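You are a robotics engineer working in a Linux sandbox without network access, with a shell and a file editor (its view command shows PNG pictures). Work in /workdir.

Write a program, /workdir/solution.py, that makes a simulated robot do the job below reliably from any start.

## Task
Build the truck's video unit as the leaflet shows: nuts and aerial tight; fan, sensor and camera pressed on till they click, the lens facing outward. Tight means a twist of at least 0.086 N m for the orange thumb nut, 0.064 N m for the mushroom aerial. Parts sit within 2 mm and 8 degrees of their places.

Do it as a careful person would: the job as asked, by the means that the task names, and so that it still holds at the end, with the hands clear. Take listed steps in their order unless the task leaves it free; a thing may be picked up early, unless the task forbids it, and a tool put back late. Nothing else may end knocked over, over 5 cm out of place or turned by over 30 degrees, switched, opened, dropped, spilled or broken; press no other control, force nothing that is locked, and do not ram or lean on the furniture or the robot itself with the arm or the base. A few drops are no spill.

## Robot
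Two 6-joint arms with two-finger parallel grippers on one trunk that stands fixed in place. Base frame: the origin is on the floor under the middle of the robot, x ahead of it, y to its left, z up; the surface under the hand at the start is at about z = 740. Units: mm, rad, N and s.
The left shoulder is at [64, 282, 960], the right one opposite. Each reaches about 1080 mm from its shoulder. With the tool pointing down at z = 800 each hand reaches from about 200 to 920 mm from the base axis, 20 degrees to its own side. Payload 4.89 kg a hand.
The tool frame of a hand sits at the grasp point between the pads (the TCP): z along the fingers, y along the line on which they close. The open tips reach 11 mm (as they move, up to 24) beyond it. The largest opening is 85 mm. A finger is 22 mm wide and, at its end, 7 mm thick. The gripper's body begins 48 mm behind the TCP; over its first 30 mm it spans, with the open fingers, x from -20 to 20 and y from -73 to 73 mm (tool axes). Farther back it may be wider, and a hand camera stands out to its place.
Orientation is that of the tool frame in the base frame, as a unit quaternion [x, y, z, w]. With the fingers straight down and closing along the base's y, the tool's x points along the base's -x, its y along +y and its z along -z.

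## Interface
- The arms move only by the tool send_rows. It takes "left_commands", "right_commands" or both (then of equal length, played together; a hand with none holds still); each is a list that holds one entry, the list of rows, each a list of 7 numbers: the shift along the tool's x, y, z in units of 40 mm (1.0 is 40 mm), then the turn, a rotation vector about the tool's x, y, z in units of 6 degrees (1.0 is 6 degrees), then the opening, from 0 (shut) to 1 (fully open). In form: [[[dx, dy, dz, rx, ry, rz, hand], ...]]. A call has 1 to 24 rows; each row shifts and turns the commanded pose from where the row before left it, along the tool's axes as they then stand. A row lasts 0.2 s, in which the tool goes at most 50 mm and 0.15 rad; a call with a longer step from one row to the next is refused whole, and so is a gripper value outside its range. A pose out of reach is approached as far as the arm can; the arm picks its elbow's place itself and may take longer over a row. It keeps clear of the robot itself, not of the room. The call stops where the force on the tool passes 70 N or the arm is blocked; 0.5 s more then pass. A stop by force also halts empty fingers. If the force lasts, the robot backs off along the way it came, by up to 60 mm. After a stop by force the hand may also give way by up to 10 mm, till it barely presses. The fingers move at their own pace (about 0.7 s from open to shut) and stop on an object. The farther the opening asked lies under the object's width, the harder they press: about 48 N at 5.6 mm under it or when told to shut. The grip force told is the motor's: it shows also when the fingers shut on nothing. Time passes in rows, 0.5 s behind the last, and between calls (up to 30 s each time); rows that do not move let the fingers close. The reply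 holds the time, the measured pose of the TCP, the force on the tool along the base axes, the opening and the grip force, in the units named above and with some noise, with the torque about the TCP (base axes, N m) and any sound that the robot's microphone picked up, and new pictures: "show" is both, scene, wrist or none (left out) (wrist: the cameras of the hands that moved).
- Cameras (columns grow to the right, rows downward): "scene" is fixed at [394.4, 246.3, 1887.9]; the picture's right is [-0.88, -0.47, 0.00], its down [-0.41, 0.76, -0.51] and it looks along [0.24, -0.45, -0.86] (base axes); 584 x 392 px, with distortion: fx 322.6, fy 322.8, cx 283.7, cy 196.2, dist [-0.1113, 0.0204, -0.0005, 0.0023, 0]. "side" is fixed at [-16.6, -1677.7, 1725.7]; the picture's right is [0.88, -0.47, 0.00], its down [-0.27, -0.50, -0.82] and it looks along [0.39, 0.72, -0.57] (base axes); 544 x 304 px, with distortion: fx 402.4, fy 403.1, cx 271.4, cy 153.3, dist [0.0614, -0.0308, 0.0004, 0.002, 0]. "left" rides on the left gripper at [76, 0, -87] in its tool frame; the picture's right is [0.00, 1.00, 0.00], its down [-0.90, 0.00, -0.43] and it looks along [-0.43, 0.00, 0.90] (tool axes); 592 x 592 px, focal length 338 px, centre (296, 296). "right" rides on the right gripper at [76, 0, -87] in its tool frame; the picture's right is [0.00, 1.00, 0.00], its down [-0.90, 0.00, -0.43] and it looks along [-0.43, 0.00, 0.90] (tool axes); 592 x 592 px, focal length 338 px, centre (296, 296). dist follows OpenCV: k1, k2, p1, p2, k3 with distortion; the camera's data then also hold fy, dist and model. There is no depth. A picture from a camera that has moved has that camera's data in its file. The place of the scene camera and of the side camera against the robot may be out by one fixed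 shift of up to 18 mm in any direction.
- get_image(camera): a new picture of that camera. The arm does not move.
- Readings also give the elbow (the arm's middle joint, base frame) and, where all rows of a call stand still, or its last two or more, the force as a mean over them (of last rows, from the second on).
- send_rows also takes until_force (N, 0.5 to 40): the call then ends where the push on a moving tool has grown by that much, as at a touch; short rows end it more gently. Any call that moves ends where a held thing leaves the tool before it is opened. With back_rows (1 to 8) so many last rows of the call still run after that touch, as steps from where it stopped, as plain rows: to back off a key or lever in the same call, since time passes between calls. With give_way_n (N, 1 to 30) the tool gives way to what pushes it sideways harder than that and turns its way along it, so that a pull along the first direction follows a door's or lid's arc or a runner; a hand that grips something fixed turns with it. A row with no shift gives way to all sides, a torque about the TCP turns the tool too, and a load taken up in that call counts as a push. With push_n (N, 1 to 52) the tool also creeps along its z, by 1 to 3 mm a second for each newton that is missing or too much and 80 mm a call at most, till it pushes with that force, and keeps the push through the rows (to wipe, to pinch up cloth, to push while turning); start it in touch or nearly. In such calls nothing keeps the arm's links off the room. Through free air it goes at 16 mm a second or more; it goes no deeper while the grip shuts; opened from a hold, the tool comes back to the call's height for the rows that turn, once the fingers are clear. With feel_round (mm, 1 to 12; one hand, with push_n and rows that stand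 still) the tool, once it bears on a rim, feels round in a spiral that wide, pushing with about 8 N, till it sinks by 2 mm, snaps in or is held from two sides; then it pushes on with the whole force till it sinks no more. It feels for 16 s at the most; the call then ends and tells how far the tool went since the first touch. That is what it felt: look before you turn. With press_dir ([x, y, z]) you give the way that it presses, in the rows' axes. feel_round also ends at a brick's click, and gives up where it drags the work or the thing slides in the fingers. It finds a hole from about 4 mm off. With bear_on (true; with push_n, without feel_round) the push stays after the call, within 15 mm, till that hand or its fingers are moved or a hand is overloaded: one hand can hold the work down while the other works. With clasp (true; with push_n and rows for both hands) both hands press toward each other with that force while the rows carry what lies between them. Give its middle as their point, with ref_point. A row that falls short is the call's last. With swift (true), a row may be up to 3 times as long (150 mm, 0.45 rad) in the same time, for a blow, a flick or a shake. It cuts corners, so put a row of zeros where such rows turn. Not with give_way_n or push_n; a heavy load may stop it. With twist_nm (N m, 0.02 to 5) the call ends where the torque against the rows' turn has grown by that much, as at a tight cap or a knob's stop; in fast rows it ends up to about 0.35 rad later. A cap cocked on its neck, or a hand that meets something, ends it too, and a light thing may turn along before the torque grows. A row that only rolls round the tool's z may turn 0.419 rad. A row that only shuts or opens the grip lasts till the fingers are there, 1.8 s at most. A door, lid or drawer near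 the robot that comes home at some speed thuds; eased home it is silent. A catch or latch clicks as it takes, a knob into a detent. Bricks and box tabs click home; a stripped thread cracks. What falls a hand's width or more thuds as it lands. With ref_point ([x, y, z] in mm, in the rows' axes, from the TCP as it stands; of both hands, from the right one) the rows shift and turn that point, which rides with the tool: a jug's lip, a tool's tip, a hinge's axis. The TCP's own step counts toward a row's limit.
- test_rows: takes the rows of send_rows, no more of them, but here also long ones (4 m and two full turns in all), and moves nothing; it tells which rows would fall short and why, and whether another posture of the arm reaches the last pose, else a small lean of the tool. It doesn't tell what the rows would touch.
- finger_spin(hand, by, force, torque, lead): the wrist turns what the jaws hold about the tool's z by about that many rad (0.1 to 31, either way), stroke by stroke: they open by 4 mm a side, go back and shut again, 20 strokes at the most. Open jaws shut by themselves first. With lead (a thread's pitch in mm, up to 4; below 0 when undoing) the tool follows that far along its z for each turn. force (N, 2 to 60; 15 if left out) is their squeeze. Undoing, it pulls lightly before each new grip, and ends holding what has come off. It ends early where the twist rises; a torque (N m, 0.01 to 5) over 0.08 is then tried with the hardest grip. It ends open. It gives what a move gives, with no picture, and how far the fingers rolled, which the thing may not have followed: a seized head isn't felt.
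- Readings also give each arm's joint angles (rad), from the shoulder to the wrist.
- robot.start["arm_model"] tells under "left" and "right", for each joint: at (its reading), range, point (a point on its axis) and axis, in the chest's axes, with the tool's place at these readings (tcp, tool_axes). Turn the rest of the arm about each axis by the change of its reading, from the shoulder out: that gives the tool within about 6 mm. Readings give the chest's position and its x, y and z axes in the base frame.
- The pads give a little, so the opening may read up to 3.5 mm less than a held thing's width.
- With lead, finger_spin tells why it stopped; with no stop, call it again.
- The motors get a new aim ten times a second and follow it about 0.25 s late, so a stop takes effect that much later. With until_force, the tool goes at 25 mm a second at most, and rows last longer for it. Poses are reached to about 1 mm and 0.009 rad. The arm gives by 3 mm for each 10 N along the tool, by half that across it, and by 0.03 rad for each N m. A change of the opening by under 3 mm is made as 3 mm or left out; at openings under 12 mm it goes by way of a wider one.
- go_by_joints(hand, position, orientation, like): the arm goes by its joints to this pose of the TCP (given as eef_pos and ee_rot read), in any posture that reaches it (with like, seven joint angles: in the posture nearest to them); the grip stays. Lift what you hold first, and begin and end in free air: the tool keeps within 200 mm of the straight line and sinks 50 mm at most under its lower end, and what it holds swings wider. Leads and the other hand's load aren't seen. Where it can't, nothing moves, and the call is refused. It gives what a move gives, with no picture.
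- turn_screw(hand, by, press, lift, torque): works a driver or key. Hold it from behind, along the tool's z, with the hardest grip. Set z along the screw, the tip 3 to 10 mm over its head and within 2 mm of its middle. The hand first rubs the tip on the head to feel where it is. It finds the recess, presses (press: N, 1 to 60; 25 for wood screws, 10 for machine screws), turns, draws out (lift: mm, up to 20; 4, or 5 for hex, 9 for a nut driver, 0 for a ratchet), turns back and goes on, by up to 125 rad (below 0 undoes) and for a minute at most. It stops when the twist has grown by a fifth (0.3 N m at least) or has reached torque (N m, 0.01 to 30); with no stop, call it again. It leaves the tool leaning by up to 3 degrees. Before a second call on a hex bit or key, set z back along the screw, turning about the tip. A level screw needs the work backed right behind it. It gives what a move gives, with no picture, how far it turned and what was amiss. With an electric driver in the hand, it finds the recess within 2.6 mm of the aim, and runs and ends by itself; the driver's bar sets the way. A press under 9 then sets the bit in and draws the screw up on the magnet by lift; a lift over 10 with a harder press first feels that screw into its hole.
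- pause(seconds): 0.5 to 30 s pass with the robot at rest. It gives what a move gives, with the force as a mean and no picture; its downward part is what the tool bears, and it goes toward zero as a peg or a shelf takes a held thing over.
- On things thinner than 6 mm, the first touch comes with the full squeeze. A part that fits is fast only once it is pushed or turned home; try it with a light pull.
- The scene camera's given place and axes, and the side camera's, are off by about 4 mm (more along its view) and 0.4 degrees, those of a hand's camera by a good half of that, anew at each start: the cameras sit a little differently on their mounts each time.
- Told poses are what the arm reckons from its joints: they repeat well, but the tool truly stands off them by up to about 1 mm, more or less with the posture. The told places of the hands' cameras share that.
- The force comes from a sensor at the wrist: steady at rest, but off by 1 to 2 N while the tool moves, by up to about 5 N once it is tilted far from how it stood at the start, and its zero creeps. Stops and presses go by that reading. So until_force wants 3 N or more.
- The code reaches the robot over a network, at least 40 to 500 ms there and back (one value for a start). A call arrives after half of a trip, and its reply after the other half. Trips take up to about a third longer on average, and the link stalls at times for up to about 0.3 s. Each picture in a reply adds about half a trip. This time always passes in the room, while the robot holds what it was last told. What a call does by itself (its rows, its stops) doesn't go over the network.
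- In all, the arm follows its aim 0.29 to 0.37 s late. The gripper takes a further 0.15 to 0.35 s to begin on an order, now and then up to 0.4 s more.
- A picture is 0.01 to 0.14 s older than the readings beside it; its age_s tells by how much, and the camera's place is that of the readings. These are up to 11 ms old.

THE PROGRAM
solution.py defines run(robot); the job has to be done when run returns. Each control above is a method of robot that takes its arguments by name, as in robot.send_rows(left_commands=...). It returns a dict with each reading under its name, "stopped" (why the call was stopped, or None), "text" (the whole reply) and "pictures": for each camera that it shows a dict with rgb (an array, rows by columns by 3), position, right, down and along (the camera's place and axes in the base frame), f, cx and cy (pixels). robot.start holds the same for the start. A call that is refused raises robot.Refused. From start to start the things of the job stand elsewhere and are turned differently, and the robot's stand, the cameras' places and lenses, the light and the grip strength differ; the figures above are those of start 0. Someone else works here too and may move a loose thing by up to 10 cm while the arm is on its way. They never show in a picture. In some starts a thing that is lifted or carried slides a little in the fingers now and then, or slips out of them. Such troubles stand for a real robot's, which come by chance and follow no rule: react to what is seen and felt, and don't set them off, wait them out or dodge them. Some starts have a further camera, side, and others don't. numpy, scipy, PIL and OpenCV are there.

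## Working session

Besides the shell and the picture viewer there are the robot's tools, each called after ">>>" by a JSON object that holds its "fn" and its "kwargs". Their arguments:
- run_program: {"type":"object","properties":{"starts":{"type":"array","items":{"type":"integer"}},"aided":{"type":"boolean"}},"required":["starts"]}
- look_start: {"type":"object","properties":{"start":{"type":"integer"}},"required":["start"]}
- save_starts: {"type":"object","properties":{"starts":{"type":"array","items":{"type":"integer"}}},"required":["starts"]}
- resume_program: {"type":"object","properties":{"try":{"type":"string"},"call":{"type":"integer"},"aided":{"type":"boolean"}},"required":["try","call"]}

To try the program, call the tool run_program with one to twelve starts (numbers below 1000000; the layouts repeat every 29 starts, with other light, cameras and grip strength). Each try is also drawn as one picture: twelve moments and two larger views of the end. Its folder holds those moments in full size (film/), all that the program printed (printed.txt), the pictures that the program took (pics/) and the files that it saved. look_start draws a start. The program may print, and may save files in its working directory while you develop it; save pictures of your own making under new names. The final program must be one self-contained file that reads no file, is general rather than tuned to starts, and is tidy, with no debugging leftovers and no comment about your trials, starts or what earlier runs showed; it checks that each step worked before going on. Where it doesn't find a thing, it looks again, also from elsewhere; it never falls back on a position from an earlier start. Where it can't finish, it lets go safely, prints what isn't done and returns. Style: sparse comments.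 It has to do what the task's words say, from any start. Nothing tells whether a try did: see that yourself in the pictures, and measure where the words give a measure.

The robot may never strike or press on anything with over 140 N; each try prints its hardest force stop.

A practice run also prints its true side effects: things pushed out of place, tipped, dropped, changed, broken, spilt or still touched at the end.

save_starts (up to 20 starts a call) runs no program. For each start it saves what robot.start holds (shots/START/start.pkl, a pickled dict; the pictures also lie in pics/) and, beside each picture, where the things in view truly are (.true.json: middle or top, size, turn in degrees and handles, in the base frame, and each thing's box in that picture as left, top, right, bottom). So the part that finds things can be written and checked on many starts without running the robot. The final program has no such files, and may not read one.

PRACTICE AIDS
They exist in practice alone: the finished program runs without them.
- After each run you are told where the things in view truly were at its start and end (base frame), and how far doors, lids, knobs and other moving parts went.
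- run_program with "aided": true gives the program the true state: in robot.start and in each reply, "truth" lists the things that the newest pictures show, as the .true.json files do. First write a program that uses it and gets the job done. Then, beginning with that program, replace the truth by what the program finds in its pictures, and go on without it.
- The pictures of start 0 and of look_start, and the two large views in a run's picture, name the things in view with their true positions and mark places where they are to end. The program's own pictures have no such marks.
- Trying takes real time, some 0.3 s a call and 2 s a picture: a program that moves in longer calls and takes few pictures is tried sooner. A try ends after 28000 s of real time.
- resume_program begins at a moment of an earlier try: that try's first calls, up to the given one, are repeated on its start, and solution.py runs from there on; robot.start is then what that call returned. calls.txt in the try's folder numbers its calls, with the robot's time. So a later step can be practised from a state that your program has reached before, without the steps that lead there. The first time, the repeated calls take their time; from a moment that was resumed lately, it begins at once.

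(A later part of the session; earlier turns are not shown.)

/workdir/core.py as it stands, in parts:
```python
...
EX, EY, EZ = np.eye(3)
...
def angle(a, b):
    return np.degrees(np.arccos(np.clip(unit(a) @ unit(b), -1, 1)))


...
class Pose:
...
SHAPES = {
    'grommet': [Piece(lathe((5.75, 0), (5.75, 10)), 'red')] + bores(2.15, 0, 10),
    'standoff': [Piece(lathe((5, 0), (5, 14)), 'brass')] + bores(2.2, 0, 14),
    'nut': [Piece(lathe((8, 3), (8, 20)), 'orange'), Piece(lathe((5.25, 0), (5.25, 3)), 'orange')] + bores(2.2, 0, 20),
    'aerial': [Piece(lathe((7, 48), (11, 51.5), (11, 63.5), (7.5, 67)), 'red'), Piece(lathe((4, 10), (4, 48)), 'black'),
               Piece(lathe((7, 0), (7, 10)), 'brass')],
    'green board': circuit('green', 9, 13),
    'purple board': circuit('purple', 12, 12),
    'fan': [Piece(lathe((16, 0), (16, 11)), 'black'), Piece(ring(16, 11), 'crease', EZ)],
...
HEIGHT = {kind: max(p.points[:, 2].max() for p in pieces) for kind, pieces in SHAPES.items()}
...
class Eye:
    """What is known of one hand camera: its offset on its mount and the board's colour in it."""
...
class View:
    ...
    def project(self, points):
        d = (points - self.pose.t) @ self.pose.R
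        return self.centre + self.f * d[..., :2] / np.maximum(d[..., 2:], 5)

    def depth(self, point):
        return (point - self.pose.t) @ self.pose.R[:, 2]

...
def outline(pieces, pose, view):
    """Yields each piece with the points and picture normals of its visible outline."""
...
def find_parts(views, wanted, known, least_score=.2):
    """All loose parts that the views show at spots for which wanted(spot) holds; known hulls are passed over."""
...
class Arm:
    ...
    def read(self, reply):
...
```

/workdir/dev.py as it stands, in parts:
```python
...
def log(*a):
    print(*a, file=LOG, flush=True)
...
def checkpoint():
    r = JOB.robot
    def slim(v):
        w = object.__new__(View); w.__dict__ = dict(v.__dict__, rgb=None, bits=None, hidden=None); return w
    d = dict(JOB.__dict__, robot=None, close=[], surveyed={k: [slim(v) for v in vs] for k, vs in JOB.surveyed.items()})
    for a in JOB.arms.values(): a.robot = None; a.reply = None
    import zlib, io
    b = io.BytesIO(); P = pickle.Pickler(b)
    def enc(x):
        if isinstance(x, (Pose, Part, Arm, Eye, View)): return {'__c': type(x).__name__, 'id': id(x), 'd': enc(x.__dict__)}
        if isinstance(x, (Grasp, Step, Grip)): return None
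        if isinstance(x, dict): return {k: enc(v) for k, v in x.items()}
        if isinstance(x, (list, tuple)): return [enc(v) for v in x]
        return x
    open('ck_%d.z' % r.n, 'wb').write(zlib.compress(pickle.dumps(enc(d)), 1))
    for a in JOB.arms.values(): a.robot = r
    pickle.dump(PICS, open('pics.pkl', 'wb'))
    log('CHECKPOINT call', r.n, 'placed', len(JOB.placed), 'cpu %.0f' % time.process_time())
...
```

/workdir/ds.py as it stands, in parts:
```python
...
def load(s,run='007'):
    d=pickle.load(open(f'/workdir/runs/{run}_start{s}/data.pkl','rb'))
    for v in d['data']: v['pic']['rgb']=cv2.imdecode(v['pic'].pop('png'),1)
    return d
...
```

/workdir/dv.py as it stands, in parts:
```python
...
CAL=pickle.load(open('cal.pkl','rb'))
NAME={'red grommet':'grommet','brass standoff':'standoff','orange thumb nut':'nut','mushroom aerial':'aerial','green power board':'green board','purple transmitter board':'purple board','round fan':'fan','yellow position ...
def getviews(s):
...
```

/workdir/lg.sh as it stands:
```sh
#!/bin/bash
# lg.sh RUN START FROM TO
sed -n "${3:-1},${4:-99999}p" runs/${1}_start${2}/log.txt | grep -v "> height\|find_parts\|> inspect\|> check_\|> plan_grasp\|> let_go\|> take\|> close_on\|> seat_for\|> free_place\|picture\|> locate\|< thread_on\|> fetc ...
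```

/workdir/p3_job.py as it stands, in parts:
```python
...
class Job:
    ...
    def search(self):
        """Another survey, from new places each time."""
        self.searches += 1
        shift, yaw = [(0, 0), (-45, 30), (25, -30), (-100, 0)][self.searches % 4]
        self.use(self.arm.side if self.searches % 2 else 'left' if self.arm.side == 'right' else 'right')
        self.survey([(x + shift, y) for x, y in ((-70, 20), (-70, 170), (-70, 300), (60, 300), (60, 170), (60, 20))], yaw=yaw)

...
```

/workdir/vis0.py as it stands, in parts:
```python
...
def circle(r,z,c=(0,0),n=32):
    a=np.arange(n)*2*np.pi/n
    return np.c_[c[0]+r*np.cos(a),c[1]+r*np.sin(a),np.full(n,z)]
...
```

```bash
cd /workdir
cat > rp.py <<'E'
import pickle,zlib,glob,cv2,numpy as np,os,re
import core
from core import *
np.set_printoptions(precision=2,suppress=True,linewidth=200)
def D(run,s): return '/workdir/runs/%s_start%d/'%(run,s)
def pics(run,s): return pickle.load(open(D(run,s)+'pics.pkl','rb'))
def mkview(run,s,m,eye=None):
    f=D(run,s)+'pics/%03d_%s.png'%(m['n'],m['side'])
    pic=dict(m['pic'],rgb=cv2.imread(f)[...,::-1].copy())
    if eye is None: eye=Eye(); eye.offset,eye.wood=m['eye']
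    v=View(pic,eye,Pose(*m['tool']),m['w']); v.meta=m
    return v
def restore(run,s,call):
    seen={}
    def dec(x):
        if isinstance(x,dict) and '__c' in x:
            if x['id'] not in seen:
                seen[x['id']]=o=object.__new__(getattr(core,x['__c'])); o.__dict__=dec(x['d'])
            return seen[x['id']]
        if isinstance(x,dict): return {k:dec(v) for k,v in x.items()}
        if isinstance(x,list): return [dec(v) for v in x]
        return x
    cks=sorted(int(f.split('ck_')[1][:-2]) for f in glob.glob(D(run,s)+'ck_*.z'))
    c=max([c for c in cks if c<=call] or cks[:1])
    job=object.__new__(Job); job.__dict__=dec(pickle.loads(zlib.decompress(open(D(run,s)+'ck_%d.z'%c,'rb').read())))
    return job
def grid(ims,cols):
    ims=list(ims)
    while len(ims)%cols: ims.append(ims[0]*0)
    return np.vstack([np.hstack(ims[i:i+cols]) for i in range(0,len(ims),cols)])
def cropat(im,u,h,n):
    A=np.array([[n/(2*h),0,n/2-.5-u[0]*n/(2*h)],[0,n/(2*h),n/2-.5-u[1]*n/(2*h)]])
    return cv2.warpAffine(im,A,(n,n),flags=cv2.INTER_CUBIC)
def draw(view,part,h=None,n=200,centre=None,gain=1):
    c=part.middle if centre is None else centre
    u=view.project(c); h=(h or 12+HEIGHT[part.kind]*.45+(22 if 'board' in part.kind else 8 if part.kind in('fan','sensor') else 0))*338/view.depth(c)
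    im=cropat(np.uint8(np.clip(view.rgb*float(gain),0,255)),u,h,n).copy(); k=n/(2*h)
    for p,X,nn in outline(SHAPES[part.kind],part.pose,view):
        for q in (view.project(X)-u)*k+n/2-.5: cv2.circle(im,tuple(np.int32(q*8)),6,(0,255,255),-1,cv2.LINE_AA,3)
    return im
def label(im,t,y=12): cv2.putText(im,t,(3,y),0,.42,(0,0,0),3); cv2.putText(im,t,(3,y),0,.42,(255,255,255),1); return im
def save(im,f='v/a.png'): cv2.imwrite('/workdir/'+f,im[...,::-1])
NAME={'red grommet':'grommet','brass standoff':'standoff','orange thumb nut':'nut','mushroom aerial':'aerial','green power board':'green board','purple transmitter board':'purple board','round fan':'fan','yellow position sensor':'sensor','white camera':'camera'}
E
cat > t.py <<'E'
from rp import *
ims=[]
for s in (13,26):
    P=pics('010',s); job=restore('010',s,0)
    sv=[m for m in P if 'get_bearings' in m['ctx']]
    for side,ms in (('right',sv[5:9]),('left',sv[14:18])):
        for m,old in list(zip(ms,job.surveyed[side][1:]))[1:3]:
            v=mkview('010',s,m); im=v.rgb.copy(); im[old.bare]=im[old.bare]*.6+np.array([0,100,0]); ims.append(cv2.resize(im[::-1,::-1],(380,380)))
save(grid(ims,4))
E
python t.py; ls runs/010_start13/pics | head -3; grep -h "< check_hold" -B12 runs/010_start*/log.txt | grep -c check_hold
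```

```text
000_left.json
000_left.png
000_right.json
300[ WARN:0@0.206] global loadsave.cpp:275 findDecoder imread_('/workdir/runs/010_start13/pics/026_right.png'): can't open/read file: check file path/integrity
Traceback (most recent call last):
  File "/workdir/t.py", line 8, in <module>
    v=mkview('010',s,m); im=v.rgb.copy(); im[old.bare]=im[old.bare]*.6+np.array([0,100,0]); ims.append(cv2.resize(im[::-1,::-1],(380,380)))
  File "/workdir/rp.py", line 9, in mkview
    pic=dict(m['pic'],rgb=cv2.imread(f)[...,::-1].copy())
                          ~~~~~~~~~~~~~^^^^^^^^^^
TypeError: 'NoneType' object is not subscriptable
```

View /workdir/v/a.png

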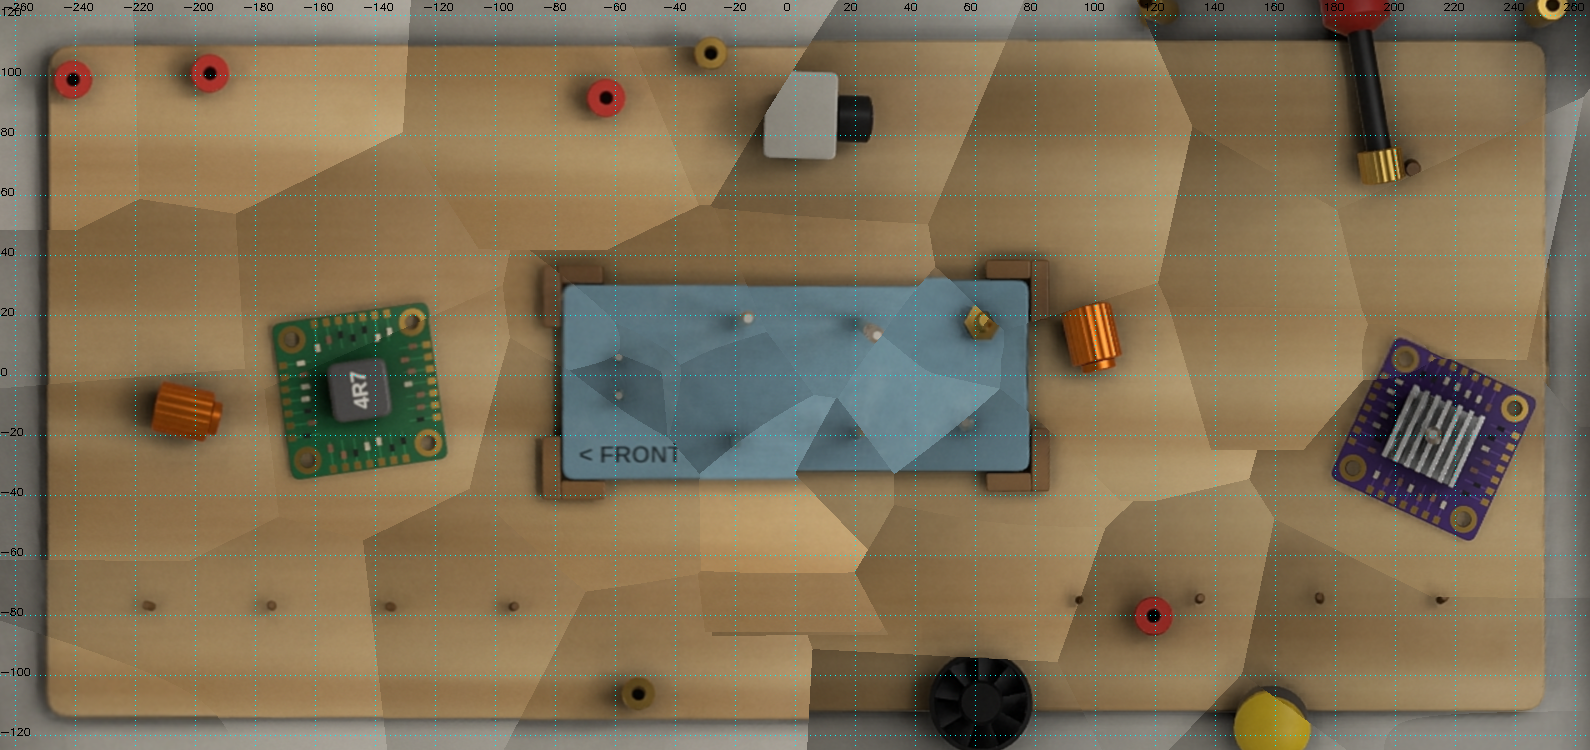

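```bash
cd /workdir && ls runs/010_start13/pics | grep png | head -12; ls runs/010_start13/pics | grep -c png; python -c "
from rp import *
P=pics('010',13); print(len(P),[m['n'] for m in P[:10]])"; head -12 runs/010_start13/calls.txt | cut -c1-100; du -sh runs; df -h /workdir | tail -1
```

```text
000_left.png
000_right.png
000_scene.png
000_side.png
006_right.png
010_right.png
013_right.png
017_right.png
020_right.png
024_right.png
028_right.png
031_right.png
666
662 [5, 8, 11, 14, 17, 20, 23, 26, 29, 32]
1 1.0 s send_rows
2 3.1 s send_rows
3 5.1 s send_rows
4 6.2 s pause
5 6.4 s get_image
6 9.3 s send_rows
7 10.4 s pause
8 10.6 s get_image
9 13.9 s send_rows
10 15.0 s pause
11 15.2 s get_image
12 16.7 s send_rows
2.3G	runs
/dev/vda        252G  3.8G   78G   5% /
```

```bash
cd /workdir && python - <<'E'
s=open('rp.py').read()
s=s.replace("def pics(run,s): return pickle.load(open(D(run,s)+'pics.pkl','rb'))","""def pics(run,s):
    P=pickle.load(open(D(run,s)+'pics.pkl','rb'))
    F=sorted((f for f in glob.glob(D(run,s)+'pics/*.png') if '/000_' not in f),key=lambda f:int(f.split('/')[-1].split('_')[0]))
    for m,f in zip(P,F): m['file']=f
    return P""").replace("    f=D(run,s)+'pics/%03d_%s.png'%(m['n'],m['side'])\n","    f=m['file']\n")
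open('rp.py','w').write(s)
E
python t.py
```

```text
(no output)
```

View /workdir/v/a.png

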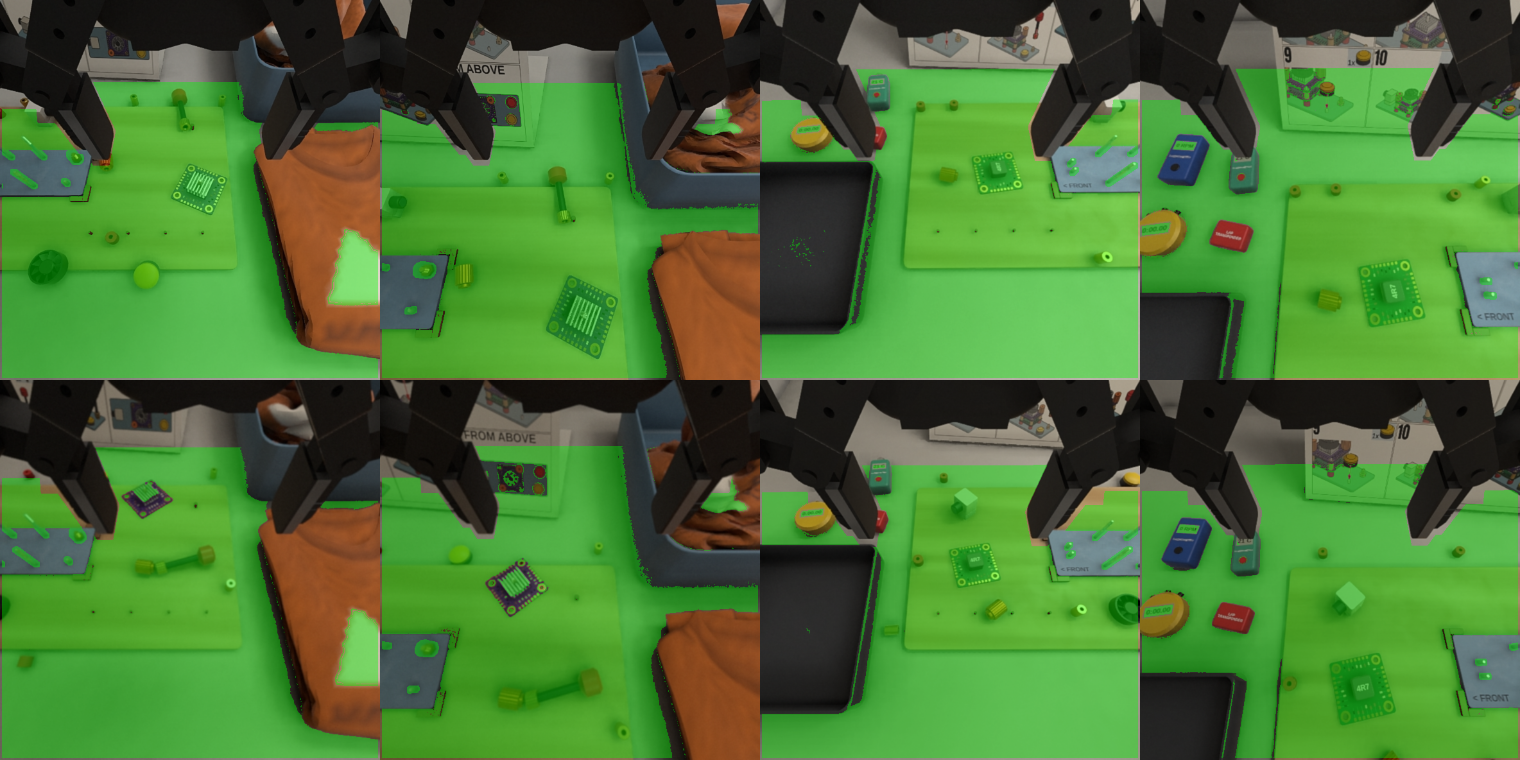

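```bash
cd /workdir && cat > t.py <<'E'
import re,glob
for s in (0,3,6,12,13,19,21,26):
    L=open(f'runs/010_start{s}/log.txt').read().split('> install')[1:]
    print('==',s)
    for b in L:
        if '> thread_on' not in b: continue
        k=re.search(r"Step\('(\w+)",b).group(1)
        a,t=b.rsplit('> thread_on',1)
        if 'until_force=11' not in t: continue
        c=re.findall(r'< close_on <\D+? (\S+) (\S+) (\S+) ax\[(.*?)\]',a)[-1]
        h=re.search(r'< check_hold <\D+? (\S+) (\S+) (\S+) ax\[(.*?)\] s(\S+)',t).groups()
        m=re.search(r'< check_mount P\((\S+) (\S+).*? s(\S+)',t).groups()
        f=re.search(r'until_force=11 -> \[.*?\] F\[(.*?)\](.*)',t)
        hs=re.findall(r'< height (\S+)',t)
        n=len(re.findall(r'#\d+ t',t.split('< check_hold')[1].split('until_force=11')[0]))-2
        ax=[float(x) for x in h[3].split()]
        print(k[:4],'tilt' if abs(ax[2])<.9 else '    ','dx%+.1f y%+.1f ax%+.2f s%s'%(float(h[0])-float(c[0]),float(h[1]),ax[0]-float(c[3].split()[0]),h[4]),'m',m[0],m[1],m[2],'tr',n,'Fz',f.group(1).split()[2],'T'*('TOUCH' in f.group(2)),'FEEL'*('> feel' in t),' '.join(hs[:3]))
E
python t.py | head -c 9000
```

```text
== 0
grom      dx+0.2 y+0.9 ax+0.03 s0.23 m 715.4 56.3 0.64 tr 2 Fz 1.1   35.40 0.50
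grom      dx-0.7 y+0.9 ax-0.01 s0.34 m 715.7 56.3 0.64 tr 3 Fz 0.9   34.79 -0.11
grom      dx+0.3 y+1.3 ax+0.04 s0.25 m 715.8 56.9 0.62 tr 3 Fz 0.6   28.93 0.03
grom tilt dx+0.7 y-1.0 ax-0.04 s0.54 m 716.0 56.6 0.34 tr 1 Fz 0.9   27.15 11.05
gree      dx-1.1 y-0.1 ax-0.09 s0.54 m 716.1 54.8 0.60 tr 2 Fz 2.2 T FEEL 41.09 11.36 11.25
stan      dx-0.3 y+1.0 ax-0.00 s0.38 m 715.6 57.1 0.64 tr 1 Fz 1.0   33.72 12.22
stan      dx-0.8 y+0.9 ax-0.01 s0.42 m 715.4 57.6 0.62 tr 6 Fz 1.5   34.96 11.26
stan      dx-0.7 y-0.1 ax-0.03 s0.51 m 714.8 55.9 0.61 tr 6 Fz 1.2   28.28 9.98
stan      dx-0.7 y-0.2 ax-0.02 s0.50 m 713.7 55.3 0.60 tr 3 Fz 8.1   31.83 10.53
purp      dx-0.2 y+0.4 ax+0.00 s0.53 m 712.4 51.6 0.57 tr 3 Fz 1.8 T FEEL 40.47 26.27 26.17
nut      dx-1.4 y+1.6 ax-0.02 s0.41 m 713.4 56.5 0.55 tr 4 Fz 4.7   37.17 30.56 30.57
nut      dx-1.0 y-0.1 ax+0.01 s0.51 m 712.6 55.0 0.50 tr 4 Fz 8.4   38.65 37.85 30.05
fan      dx-0.8 y-0.5 ax-0.03 s0.52 m 712.9 57.2 0.39 tr 3 Fz 1.5   40.75 39.85 39.65
came      dx-3.0 y+0.0 ax+0.00 s0.43 m 710.8 56.5 0.39 tr 3 Fz 1.8   2.77 1.37 1.16
sens      dx-0.7 y+0.7 ax-0.01 s0.41 m 712.0 56.0 0.37 tr 4 Fz 5.5   4.19 4.29 3.99
== 3
grom      dx-0.1 y+1.6 ax+0.03 s0.49 m 715.2 55.7 0.62 tr 2 Fz -0.4   34.02 -0.48
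grom      dx+0.4 y+1.1 ax+0.04 s0.48 m 715.3 55.4 0.62 tr 4 Fz -0.2   35.00 1.10
grom      dx+0.1 y+0.8 ax+0.04 s0.36 m 715.3 55.3 0.59 tr 2 Fz -0.7   27.34 0.34
grom      dx-0.1 y-0.3 ax+0.01 s0.49 m 715.5 55.1 0.59 tr 6 Fz 7.5   32.43 0.03
gree      dx+1.1 y+0.3 ax+0.00 s0.62 m 715.3 58.4 0.56 tr 5 Fz 1.2 T FEEL 40.64 10.55 10.55
stan      dx-0.7 y+0.9 ax+0.01 s0.52 m 714.7 54.8 0.63 tr 1 Fz -0.7   34.87 10.67
stan      dx-0.1 y+1.2 ax+0.01 s0.46 m 714.0 55.4 0.63 tr 1 Fz -0.1   34.48 12.18
stan      dx-2.2 y+0.6 ax-0.03 s0.56 m 714.2 55.4 0.61 tr 2 Fz 0.0   29.02 10.51
stan      dx-0.9 y-0.1 ax+0.01 s0.52 m 712.1 53.5 0.60 tr 2 Fz 1.1   28.11 11.61
purp      dx-0.6 y+0.0 ax+0.02 s0.51 m 711.2 55.2 0.55 tr 2 Fz 0.7 T FEEL 40.76 26.57 26.47
nut      dx-0.3 y-0.6 ax-0.04 s0.50 m 711.2 53.8 0.54 tr 1 Fz 4.0   37.16 30.96 30.97
nut      dx-0.7 y+1.1 ax+0.00 s0.45 m 711.9 54.9 0.54 tr 6 Fz -1.2   35.26 31.16 31.06
fan      dx-0.2 y+0.9 ax-0.01 s0.43 m 711.6 56.1 0.49 tr 1 Fz -0.5   40.74 40.64 40.04
came      dx-0.1 y+0.8 ax+0.00 s0.37 m 712.4 56.1 0.38 tr 1 Fz 0.4   3.06 1.46 1.16
sens      dx-0.3 y+0.4 ax-0.06 s0.46 m 714.7 55.5 0.34 tr 3 Fz 2.2   3.37 3.37 2.76
== 6
grom      dx-0.5 y+0.5 ax+0.03 s0.35 m 616.3 54.9 0.60 tr 1 Fz 0.0   35.69 -0.01
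grom      dx+0.2 y+0.5 ax+0.05 s0.40 m 616.1 55.0 0.63 tr 2 Fz 0.0   34.48 0.98
grom tilt dx-0.6 y-0.2 ax+0.01 s0.54 m 616.5 54.1 0.39 tr 1 Fz 1.1   28.52 9.92
grom tilt dx+0.7 y-0.9 ax-0.03 s0.54 m 616.5 55.0 0.27 tr 1 Fz 1.2   27.94 10.34
gree      dx+0.7 y-1.0 ax+0.00 s0.54 m 616.5 50.5 0.55 tr 1 Fz 0.7 T FEEL 40.43 40.22 40.52
stan      dx-1.4 y-0.4 ax-0.00 s0.37 m 615.3 52.9 0.23 tr 6 Fz 7.8   39.47 39.58
stan      dx-0.9 y-0.2 ax+0.00 s0.35 m 615.6 58.4 0.45 tr 2 Fz 1.9 T FEEL 41.53 33.73 33.03
stan      dx-0.9 y+0.3 ax-0.02 s0.33 m 613.7 54.7 0.48 tr 2 Fz 6.8   30.96 30.96
stan      dx-0.4 y+0.1 ax+0.03 s0.50 m 615.6 55.4 0.57 tr 5 Fz 1.8 T FEEL 37.98 31.68 31.48
== 12
grom      dx-0.4 y-0.3 ax+0.04 s0.26 m 765.7 54.9 0.60 tr 6 Fz 5.1   38.25 30.25
grom      dx-0.5 y-0.5 ax+0.07 s0.35 m 765.9 54.5 0.58 tr 2 Fz 4.6   38.09 30.89
grom      dx+0.2 y-0.6 ax+0.06 s0.26 m 765.3 53.9 0.59 tr 2 Fz 5.7   30.33 25.03
grom tilt dx+1.2 y-0.6 ax-0.03 s0.51 m 764.7 52.3 0.23 tr 6 Fz 5.5   31.05 9.61
gree      dx-0.4 y+0.7 ax-0.01 s0.41 m 765.3 58.5 0.53 tr 2 Fz 10.1   39.86 39.37
stan      dx-2.3 y-0.2 ax+0.04 s0.43 m 765.6 56.2 0.30 tr 1 Fz 1.4 T FEEL 42.38 35.07 13.08
stan      dx-1.0 y-0.5 ax-0.02 s0.51 m 764.4 60.3 0.40 tr 1 Fz 0.0   35.37 30.87
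stan      dx-0.3 y+0.2 ax-0.01 s0.55 m 761.4 60.0 0.28 tr 4 Fz 8.1   31.98 32.18
stan      dx-0.4 y+0.0 ax+0.01 s0.55 m 764.7 58.3 0.27 tr 6 Fz 5.8   31.68 31.78
purp      dx-0.1 y-0.2 ax-0.01 s0.68 m 763.6 55.9 0.27 tr 6 Fz 8.6   40.44 40.54
nut      dx-1.4 y-0.4 ax+0.01 s0.51 m 765.1 55.3 0.16 tr 6 Fz 8.9   39.59 39.88 39.69
nut      dx-0.9 y-0.6 ax+0.03 s0.46 m 765.1 54.0 0.22 tr 1 Fz -0.1   34.41 25.71 25.31
fan      dx-1.9 y-0.2 ax-0.07 s0.40 m 764.3 51.6 0.21 tr 6 Fz 0.1   41.31 38.02 37.04
came      dx+1.2 y-0.5 ax-0.02 s0.41 m 765.2 51.0 0.31 tr 2 Fz 10.1   8.55 8.65 8.56
== 13
grom      dx+0.2 y+0.1 ax+0.03 s0.40 m 663.6 54.5 0.58 tr 2 Fz -0.2   34.33 0.43
grom      dx+0.1 y+0.9 ax+0.03 s0.37 m 664.2 54.0 0.56 tr 6 Fz 7.2   38.61 37.91
grom      dx+0.2 y+0.9 ax+0.02 s0.35 m 664.4 53.9 0.58 tr 1 Fz -0.2   28.56 1.36
grom      dx+0.3 y-0.7 ax+0.03 s0.48 m 664.1 53.7 0.53 tr 3 Fz -0.3   27.58 0.48
gree      dx-1.3 y+1.3 ax-0.07 s0.50 m 664.4 50.1 0.54 tr 6 Fz 1.6 T FEEL 40.95 10.72 10.52
stan      dx-0.2 y+0.4 ax+0.02 s0.48 m 663.9 54.1 0.58 tr 1 Fz -0.4   34.96 11.66
stan      dx+0.0 y-0.1 ax-0.01 s0.52 m 663.2 53.7 0.55 tr 1 Fz -0.4   34.57 10.87
stan      dx+0.0 y-0.4 ax+0.02 s0.52 m 665.7 54.4 0.57 tr 2 Fz -0.6   27.77 11.27
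stan      dx-0.7 y-0.4 ax-0.02 s0.55 m 665.5 54.0 0.63 tr 1 Fz 0.0   29.41 11.31
purp      dx-0.3 y-0.1 ax-0.01 s0.67 m 664.0 53.6 0.64 tr 2 Fz -0.5   35.39 25.79
fan      dx-0.6 y+0.1 ax+0.15 s0.41 m 663.9 53.7 0.45 tr 4 Fz -0.8   40.91 40.40 39.01
came      dx-0.6 y+0.4 ax+0.05 s0.44 m 665.8 54.9 0.45 tr 3 Fz 0.2   3.00 1.40 1.20
sens      dx+1.3 y+0.8 ax-0.10 s0.43 m 664.1 54.4 0.37 tr 1 Fz 5.1   4.05 4.15 3.35
== 19
grom      dx-0.3 y-0.5 ax+0.02 s0.34 m 716.1 53.5 0.58 tr 6 Fz -0.8   35.13 1.13
grom      dx-0.1 y-0.9 ax+0.03 s0.33 m 716.1 53.2 0.60 tr 1 Fz 0.0   34.01 0.21
grom      dx+0.4 y-0.4 ax+0.03 s0.17 m 717.1 52.9 0.61 tr 3 Fz 0.6 T FEEL 33.97 0.78 0.78
grom      dx-0.3 y-0.5 ax+0.03 s0.23 m 716.6 54.3 0.62 tr 4 Fz 6.5   31.71 0.22
gree      dx-1.3 y-1.0 ax-0.00 s0.59 m 716.9 53.7 0.63 tr 2 Fz -0.5   34.69 10.38
stan      dx-1.0 y-0.9 ax+0.02 s0.46 m 716.9 53.6 0.60 tr 4 Fz 0.0   34.46 12.16
stan      dx-2.4 y-0.9 ax+0.00 s0.54 m 716.3 53.6 0.62 tr 2 Fz 0.1   34.35 10.05
stan      dx+0.0 y-1.1 ax+0.03 s0.40 m 715.5 53.4 0.61 tr 2 Fz -0.1   28.40 12.00
stan      dx-1.3 y+0.5 ax+0.02 s0.56 m 713.2 55.4 0.65 tr 4 Fz 0.2   28.30 11.10
purp      dx-1.0 y+0.7 ax+0.01 s0.61 m 713.0 54.6 0.58 tr 3 Fz 0.3   34.99 26.09
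nut      dx-1.2 y-0.9 ax-0.01 s0.54 m 715.4 53.1 0.50 tr 6 Fz 2.0   36.59 30.29 30.29
fan      dx-1.4 y-0.2 ax+0.09 s0.51 m 711.8 54.3 0.48 tr 6 Fz -0.2   40.49 38.69 38.59
came      dx-0.2 y-0.5 ax-0.03 s0.48 m 715.0 53.7 0.39 tr 3 Fz 0.1   2.59 0.69 0.49
sens      dx+0.5 y+0.6 ax-0.07 s0.53 m 713.9 54.8 0.44 tr 2 Fz 3.0   4.07 4.07 3.37
== 21
grom      dx+0.3 y-0.5 ax+0.03 s0.31 m 765.7 53.8 0.59 tr 4 Fz 0.9   35.12 0.52
grom      dx+0.4 y-0.6 ax+0.04 s0.21 m 765.8 54.1 0.59 tr 2 Fz 0.6   35.06 0.25
grom      dx-0.5 y-0.5 ax+0.02 s0.45 m 765.7 54.3 0.56 tr 3 Fz 0.9   28.45 0.75
grom      dx-0.2 y-0.8 ax+0.03 s0.28 m 766.1 54.1 0.55 tr 2 Fz 0.8   27.51 0.11
gree      dx+0.0 y+0.1 ax+0.00 s0.57 m 766.4 56.4 0.51 tr 2 Fz 10.1   40.48 40.48
stan      dx-1.2 y+0.3 ax-0.03 s0.45 m 766.1 54.9 0.41 tr 2 Fz 9.2   40.14 39.65
== 26
grom      dx-0.1 y+0.5 ax+0.04 s0.32 m 666.6 55.6 0.55 tr 1 Fz 1.1   36.20 0.60
grom      dx-0.4 y+0.2 ax+0.00 s0.48 m 666.6 55.3 0.58 tr 4 Fz 1.0   35.15 -0.75
grom      dx+0.3 y+1.0 ax-0.01 s0.36 m 666.4 55.5 0.53 tr 4 Fz 0.9   28.49 -0.41
grom tilt dx-0.2 y-0.1 ax+0.00 s0.61 m 666.8 57.1 0.27 tr 6 Fz 3.2   29.04 9.47
gree      dx+0.3 y+0.6 ax-0.01 s0.59 m 666.3 56.0 0.60 tr 1 Fz 1.3   35.37 10.07
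stan      dx+0.0 y+1.0 ax+0.01 s0.45 m 666.6 55.3 0.55 tr 3 Fz 0.3   35.25 11.45
stan tilt dx-0.2 y-0.3 ax+0.00 s0.55 m 666.5 56.3 0.23 tr 1 Fz 2.6   29.41 9.78
stan      dx-0.3 y-0.5 ax-0.00 s0.33 m 665.3 55.1 0.50 tr 2 Fz 0.5   27.69 11.19
purp      dx-0.5 y-0.2 ax-0.03 s0.37 m 664.9 57.4 0.47 tr 6 Fz 10.1   40.08 39.68
nut      dx-1.9 y-0.7 ax-0.03 s0.46 m 665.1 54.8 0.39 tr 4 Fz 8.5   38.61 38.61 38.61
nut      dx-1.1 y+0.4 ax-0.02 s0.58 m 661.9 53.7 0.28 tr 3 Fz 0.7   35.10 26.00 25.80
fan      dx+0.0 y+1.0 ax+0.00 s0.43 m 658.6 52.7 0.49 tr 1 Fz 0.7   40.55 36.35 33.45
```

```bash
cd /workdir && cat > t.py <<'E'
from rp import *
ims=[]
for s,idx in ((6,(0,2,4)),(0,(3,9,11)),(13,(4,9))):
    P=[m for m in pics('010',s) if 'thread_on' in m['ctx']]
    for i in idx:
        v=mkview('010',s,P[i]); im=v.rgb.copy(); ims.append(label(cv2.resize(im,(444,444),interpolation=cv2.INTER_AREA),'%d %d %s'%(s,i,P[i]['held'][0])))
save(grid(ims,4))
E
python t.py
```

```text
(no output)
```

View /workdir/v/a.png

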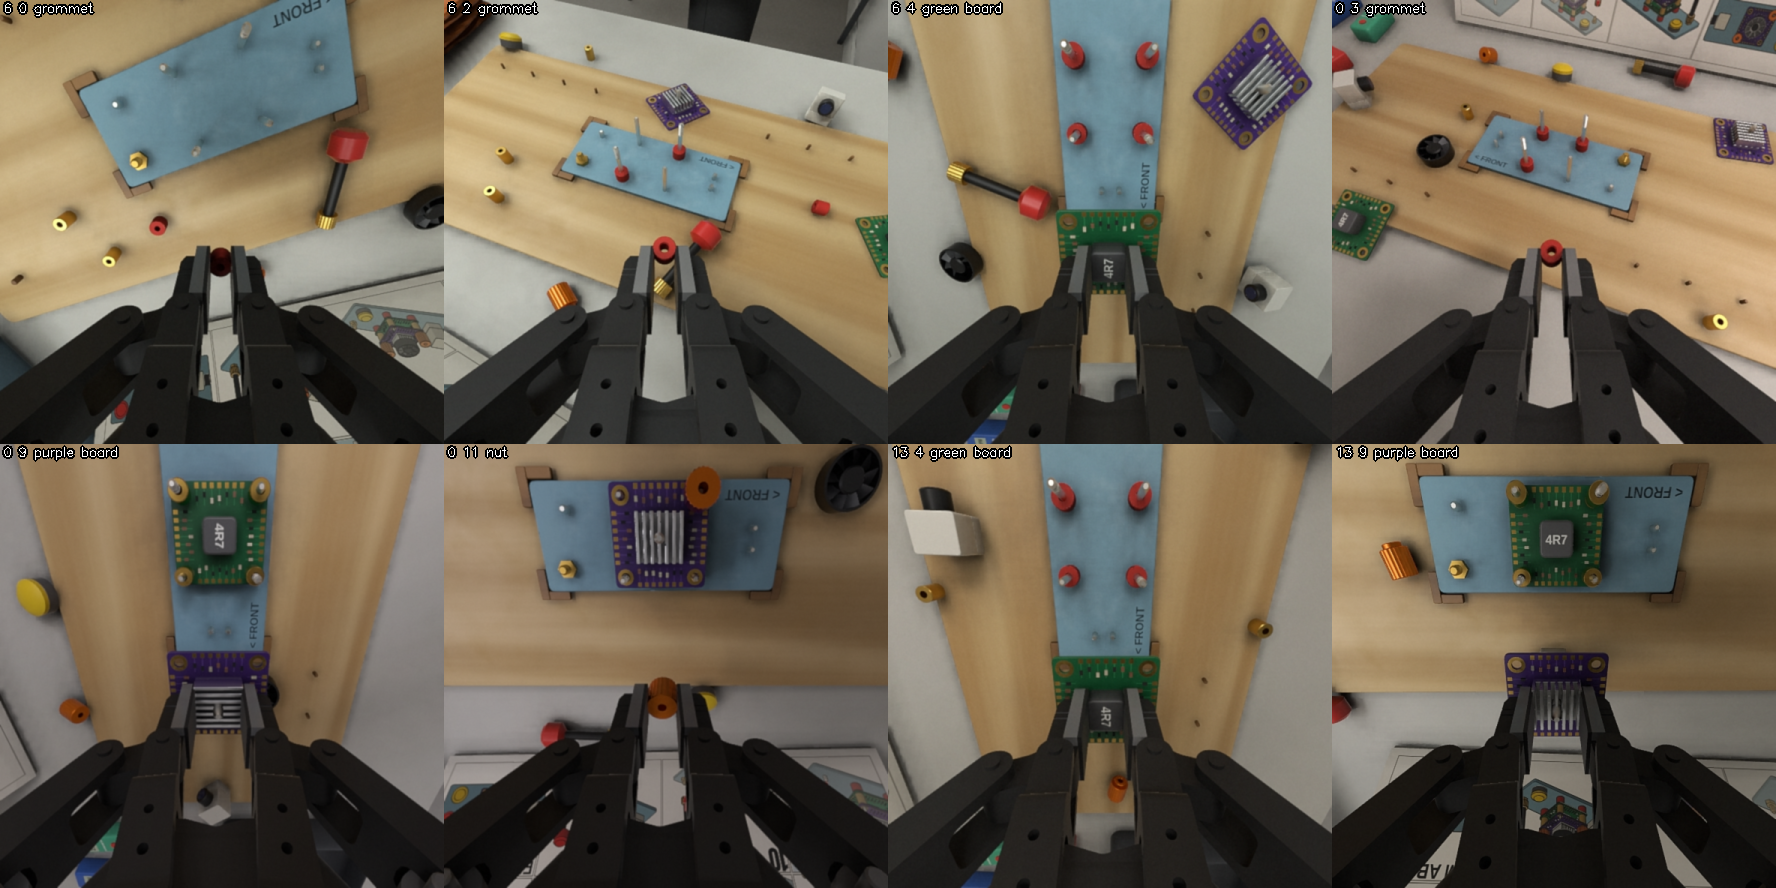

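```bash
cd /workdir && grep -h "out of reach" runs/009_start*/log.txt runs/010_start*/log.txt | sed -E 's/.*w[0-9.]+ //; s/(left|right) joints allow[^]]*\]//' | sed -E 's/[0-9.]+/N/g' | sort | uniq -c | sort -rn | head -5 | cut -c1-500; grep -ho "heard: [a-z ,]*" runs/010_start*/log.txt | sort | uniq -c; grep -h "feel_round" runs/010_start*/log.txt | sed -E 's/.*feel_round=3//; s/T\[[^]]*\]//' | cut -c1-220 | head -12; W=200 ./lg.sh 010 12 | awk '/> install .Step..camera/{f=1} f' | grep -v "^#\|< inspect" | head -20;  W=200 ./lg.sh 010 13 | grep -B3 "no free" | grep "close_on\|plan_grasp" | head -6
```

```text
    200 left hand out of reach, approached as far as the arm can: row N (row N: joint N at its end (N is at the shoulder); short by N mm and N rad) | 
     70 left hand out of reach, approached as far as the arm can: row N (row N: joint N at its end (N is at the shoulder); short by N mm and N rad) |  | stops so far: N, the hardest at N N
     16 right hand out of reach, approached as far as the arm can: row N (row N: the arm would meet the other arm; short by N mm and N rad) |  | stops so far: N, the hardest at N N
      1 right hand out of reach, approached as far as the arm can: row N (row N: the arm would meet the other arm; short by N mm and N rad) |  | stops so far: N, the hardest at N N | stopped in row N (right hand): the force on the tool changed by as much as was asked (hand on the other arm); the commanded pose now lies on the row's line, as far along as the tool got
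      1 left hand out of reach, approached as far as the arm can: row N (row N: joint N at its end (N is at the shoulder); short by N mm and N rad) |  | the left tool went since the first touch: [-N, N, -N]
      9 heard: snap
      3 heard: snap 
      1 heard: thud
      1 heard: thud, thud, thud, thud
 -> [715.3, 54.3, 791.0] F[-0.5, 0.0, 1.9] w18.2  the left tool went since the first touch: [-1.3, 2.5, -29.5] | stopped in row 2: it sank and bears again, or is held from two sides; the commanded pose is now the measure
 -> [712.7, 54.3, 804.9] F[-1.2, 0.3, 1.3] w24.1  the right tool went since the first touch: [0.1, 2.7, -14.1] | stopped in row 2 (right hand): it sank and bears again, or is held from two sides; the commanded pose is no
 -> [744.1, 85.9, 813.3] F[0.2, 0.2, -0.3] w9.6  the left tool went since the first touch: [-0.1, 8.4, -6.8] | stopped in row 2: it sank and bears again, or is held from two sides; the commanded pose is now the measured 
 -> [665.4, 51.8, 789.1] F[0.0, -0.1, 0.8] w18.1  the left tool went since the first touch: [-0.5, 4.6, -29.9] | stopped in row 2: it sank and bears again, or is held from two sides; the commanded pose is now the measure
 -> [736.1, 76.4, 777.4] F[-0.5, 0.6, 1.2] w11.2  the left tool went since the first touch: [-1.8, 3.0, -32.9] | stopped in row 2: it sank and bears again, or is held from two sides; the commanded pose is now the measure
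 -> [713.8, 54.0, 791.2] F[0.1, -0.4, 0.5] w17.9  the left tool went since the first touch: [-0.8, -2.7, -30.0] | stopped in row 2: it sank and bears again, or is held from two sides; the commanded pose is now the measur
 -> [710.9, 55.5, 804.1] F[0.0, 0.2, 0.9] w23.9  the right tool went since the first touch: [-0.3, -0.4, -14.2] | stopped in row 2 (right hand): it sank and bears again, or is held from two sides; the commanded pose is n
 -> [615.5, 53.1, 819.8] F[-1.9, -6.0, 8.1] w18.1  the left tool went since the first touch: [-0.5, 2.0, -0.1]
 -> [635.0, 35.2, 811.9] F[0.1, 0.0, 3.5] w9.7  the right tool went since the first touch: [-0.8, -3.6, -7.6] | stopped in row 2 (right hand): it sank and bears again, or is held from two sides; the commanded pose is now
 -> [594.0, 39.3, 811.3] F[1.2, 1.3, 1.3] w9.7  the left tool went since the first touch: [-1.5, 4.4, -6.0] | stopped in row 2: it sank and bears again, or is held from two sides; the commanded pose is now the measured o
> install [Step('camera', -58, 0, 0, 8)]
< locate <camera 634.0 180.7 753.8 ax[0.01 0. 1. ] s0.35 low739.7> truth [635.0, 176.0, 754.0] tilt 0 yaw 105.0
< plan_grasp G(P(634.1 180.8 770.4|z[-0.01 -0. -1. ] h105) w24 cost1.2)
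< close_on <camera -0.0 -0.0 17.6 ax[ 0. 0. -1.] s0.00 low3.6>
> thread_on [Step('camera', -58, 0, 0, 8)]
< seat_for [P(-58.0 0.0 0.0|z[0. 0. 1.] h0), 0]
< check_mount P(765.2 51.0 750.2|z[ 0. -0. 1.] h-90) yaw -90.37 s0.31
< check_hold <camera 1.2 -0.5 17.7 ax[-0.02 -0. -1. ] s0.41 low3.5> None
< height 8.55
< height 8.65
< height 8.56
< height 8.36
< height 8.26
< height 6.77
< height 6.77
!!! TROUBLE the left arm fell short
> recover []
CHECKPOINT call 1047 placed 15 cpu 102
> install [Step('camera', -58, 0, 0, 8)]
> search []
< close_on <nut 0.5 -0.0 14.3 ax[-0.08 0. 1. ] s0.00 low3.9>
< close_on <nut 0.2 0.0 13.7 ax[-0.08 -0. 1. ] s0.00 low3.3>
< close_on <nut -0.3 -0.0 15.1 ax[-0.08 0. 1. ] s0.00 low4.7>
< close_on <nut -0.1 -0.0 14.3 ax[-0.08 0. 1. ] s0.00 low3.9>
< close_on <nut -0.0 -0.0 13.4 ax[-0.07 0. 1. ] s0.00 low3.0>
< close_on <nut 0.2 -0.0 14.1 ax[-0.07 0. 1. ] s0.00 low3.7>
```

```bash
cd /workdir && grep -c "out of reach" runs/010_start*/log.txt | tr '\n' ' '; for s in 13 19 0; do echo; W=150 ./lg.sh 010 $s | grep "< locate <nut\|> slant\|TROUBLE no free" | head -9; done; cat > t.py <<'E'
from rp import *
ims=[]
for s in (13,19,0,3):
    P=[m for m in pics('010',s) if 'inspect' in m['ctx']]
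    n=0; seen=[]
    for a,b in zip(P[::2],P[1::2]):
        for t in b['truth'] or []:
            if 'nut' in t['name']:
                c=np.array(t['centre']); tool=Pose(*b['tool'])
                if np.hypot(*(tool.t-c)[:2])<40 and all(np.linalg.norm(c-x)>5 for x in seen):
                    seen.append(c); vs=[mkview('010',s,m) for m in (a,b)]
                    ps=[p for p in find_parts(vs,lambda q:np.hypot(*(q-c)[:2])<20,[]) if p.kind=='nut']
                    if ps: ims.append(label(np.hstack([draw(v,ps[0],n=150) for v in vs]),'%d #%d s%.2f t%.0f/%d'%(s,b['n'],ps[0].score,angle(ps[0].axis,EZ),t['tilt'])))
save(grid(ims[:24],6))
E
python t.py
```

```text
runs/010_start0/log.txt:0 runs/010_start12/log.txt:0 runs/010_start13/log.txt:0 runs/010_start19/log.txt:0 runs/010_start21/log.txt:0 runs/010_start26/log.txt:0 runs/010_start3/log.txt:0 runs/010_start6/log.txt:0 
< locate <nut 675.8 -44.9 752.9 ax[0.97 0.22 0.03] s0.58 low744.7> truth [675.0, -45.0, 754.0] tilt 90 yaw 103.0
> slant []
< locate <nut 656.8 -97.0 756.2 ax[ 0.07 -0.03 -1. ] s0.60 low745.6> truth [655.0, -97.0, 756.0] tilt 0 yaw 164.0
!!! TROUBLE no free place on the board
< locate <nut 652.0 256.9 754.3 ax[0.21 0.98 0.05] s0.54 low745.9> truth [653.0, 257.0, 754.0] tilt 90 yaw 167.0
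> slant []
< locate <nut 653.3 204.5 757.6 ax[ 0.07 0.04 -1. ] s0.49 low747.0> truth [654.0, 204.0, 756.0] tilt 0 yaw -75.0
!!! TROUBLE no free place on the board
< locate <nut 653.1 205.3 757.3 ax[ 0.07 0.04 -1. ] s0.49 low746.7> truth [654.0, 205.0, 756.0] tilt 0 yaw -77.0

< locate <nut 847.7 -18.4 747.4 ax[ 0.47 -0.88 -0.04] s0.62 low739.0> truth [849.0, -19.0, 748.0] tilt 90 yaw 35.0
> slant []
< locate <nut 681.7 -94.8 756.2 ax[ 0.07 -0.03 -1. ] s0.41 low745.6> truth [682.0, -95.0, 756.0] tilt 0 yaw 133.0
!!! TROUBLE no free place on the board
< locate <nut 857.1 178.4 750.0 ax[ 0.04 1. -0.01] s0.45 low741.9> truth [856.0, 179.0, 748.0] tilt 90 yaw -175.0
> slant []
< locate <nut 704.3 204.5 755.2 ax[-0.04 -0.05 1. ] s0.55 low744.9> truth [703.0, 205.0, 756.0] tilt 0 yaw -103.0
< locate <nut 680.8 -95.0 756.0 ax[ 0.08 -0.01 -1. ] s0.40 low745.4> truth [681.0, -95.0, 756.0] tilt 0 yaw 134.0
!!! TROUBLE no free place on the board

> slant []
< locate <nut 787.0 -170.3 753.5 ax[-0.06 -1. 0.07] s0.52 low745.1> truth [787.0, -170.0, 754.0] tilt 90 yaw -3.0
> slant []
< locate <nut 703.3 -100.0 756.6 ax[ 0.06 -0.04 -1. ] s0.50 low746.1> truth [703.0, -99.0, 756.0] tilt 0 yaw 127.0
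!!! TROUBLE no free place on the board
< locate <nut 835.3 184.6 749.1 ax[-0.96 0.01 -0.27] s0.37 low738.8> truth [835.0, 183.0, 750.0] tilt 58 yaw 20.0
< locate <nut 697.3 225.0 755.2 ax[-1. 0.05 -0.01] s0.48 low747.0> truth [697.0, 223.0, 754.0] tilt 90 yaw 87.0
> slant []
< locate <nut 703.7 223.0 755.1 ax[-0.04 -0.03 1. ] s0.54 low744.9> truth [703.0, 221.0, 756.0] tilt 0 yaw 17.0
```

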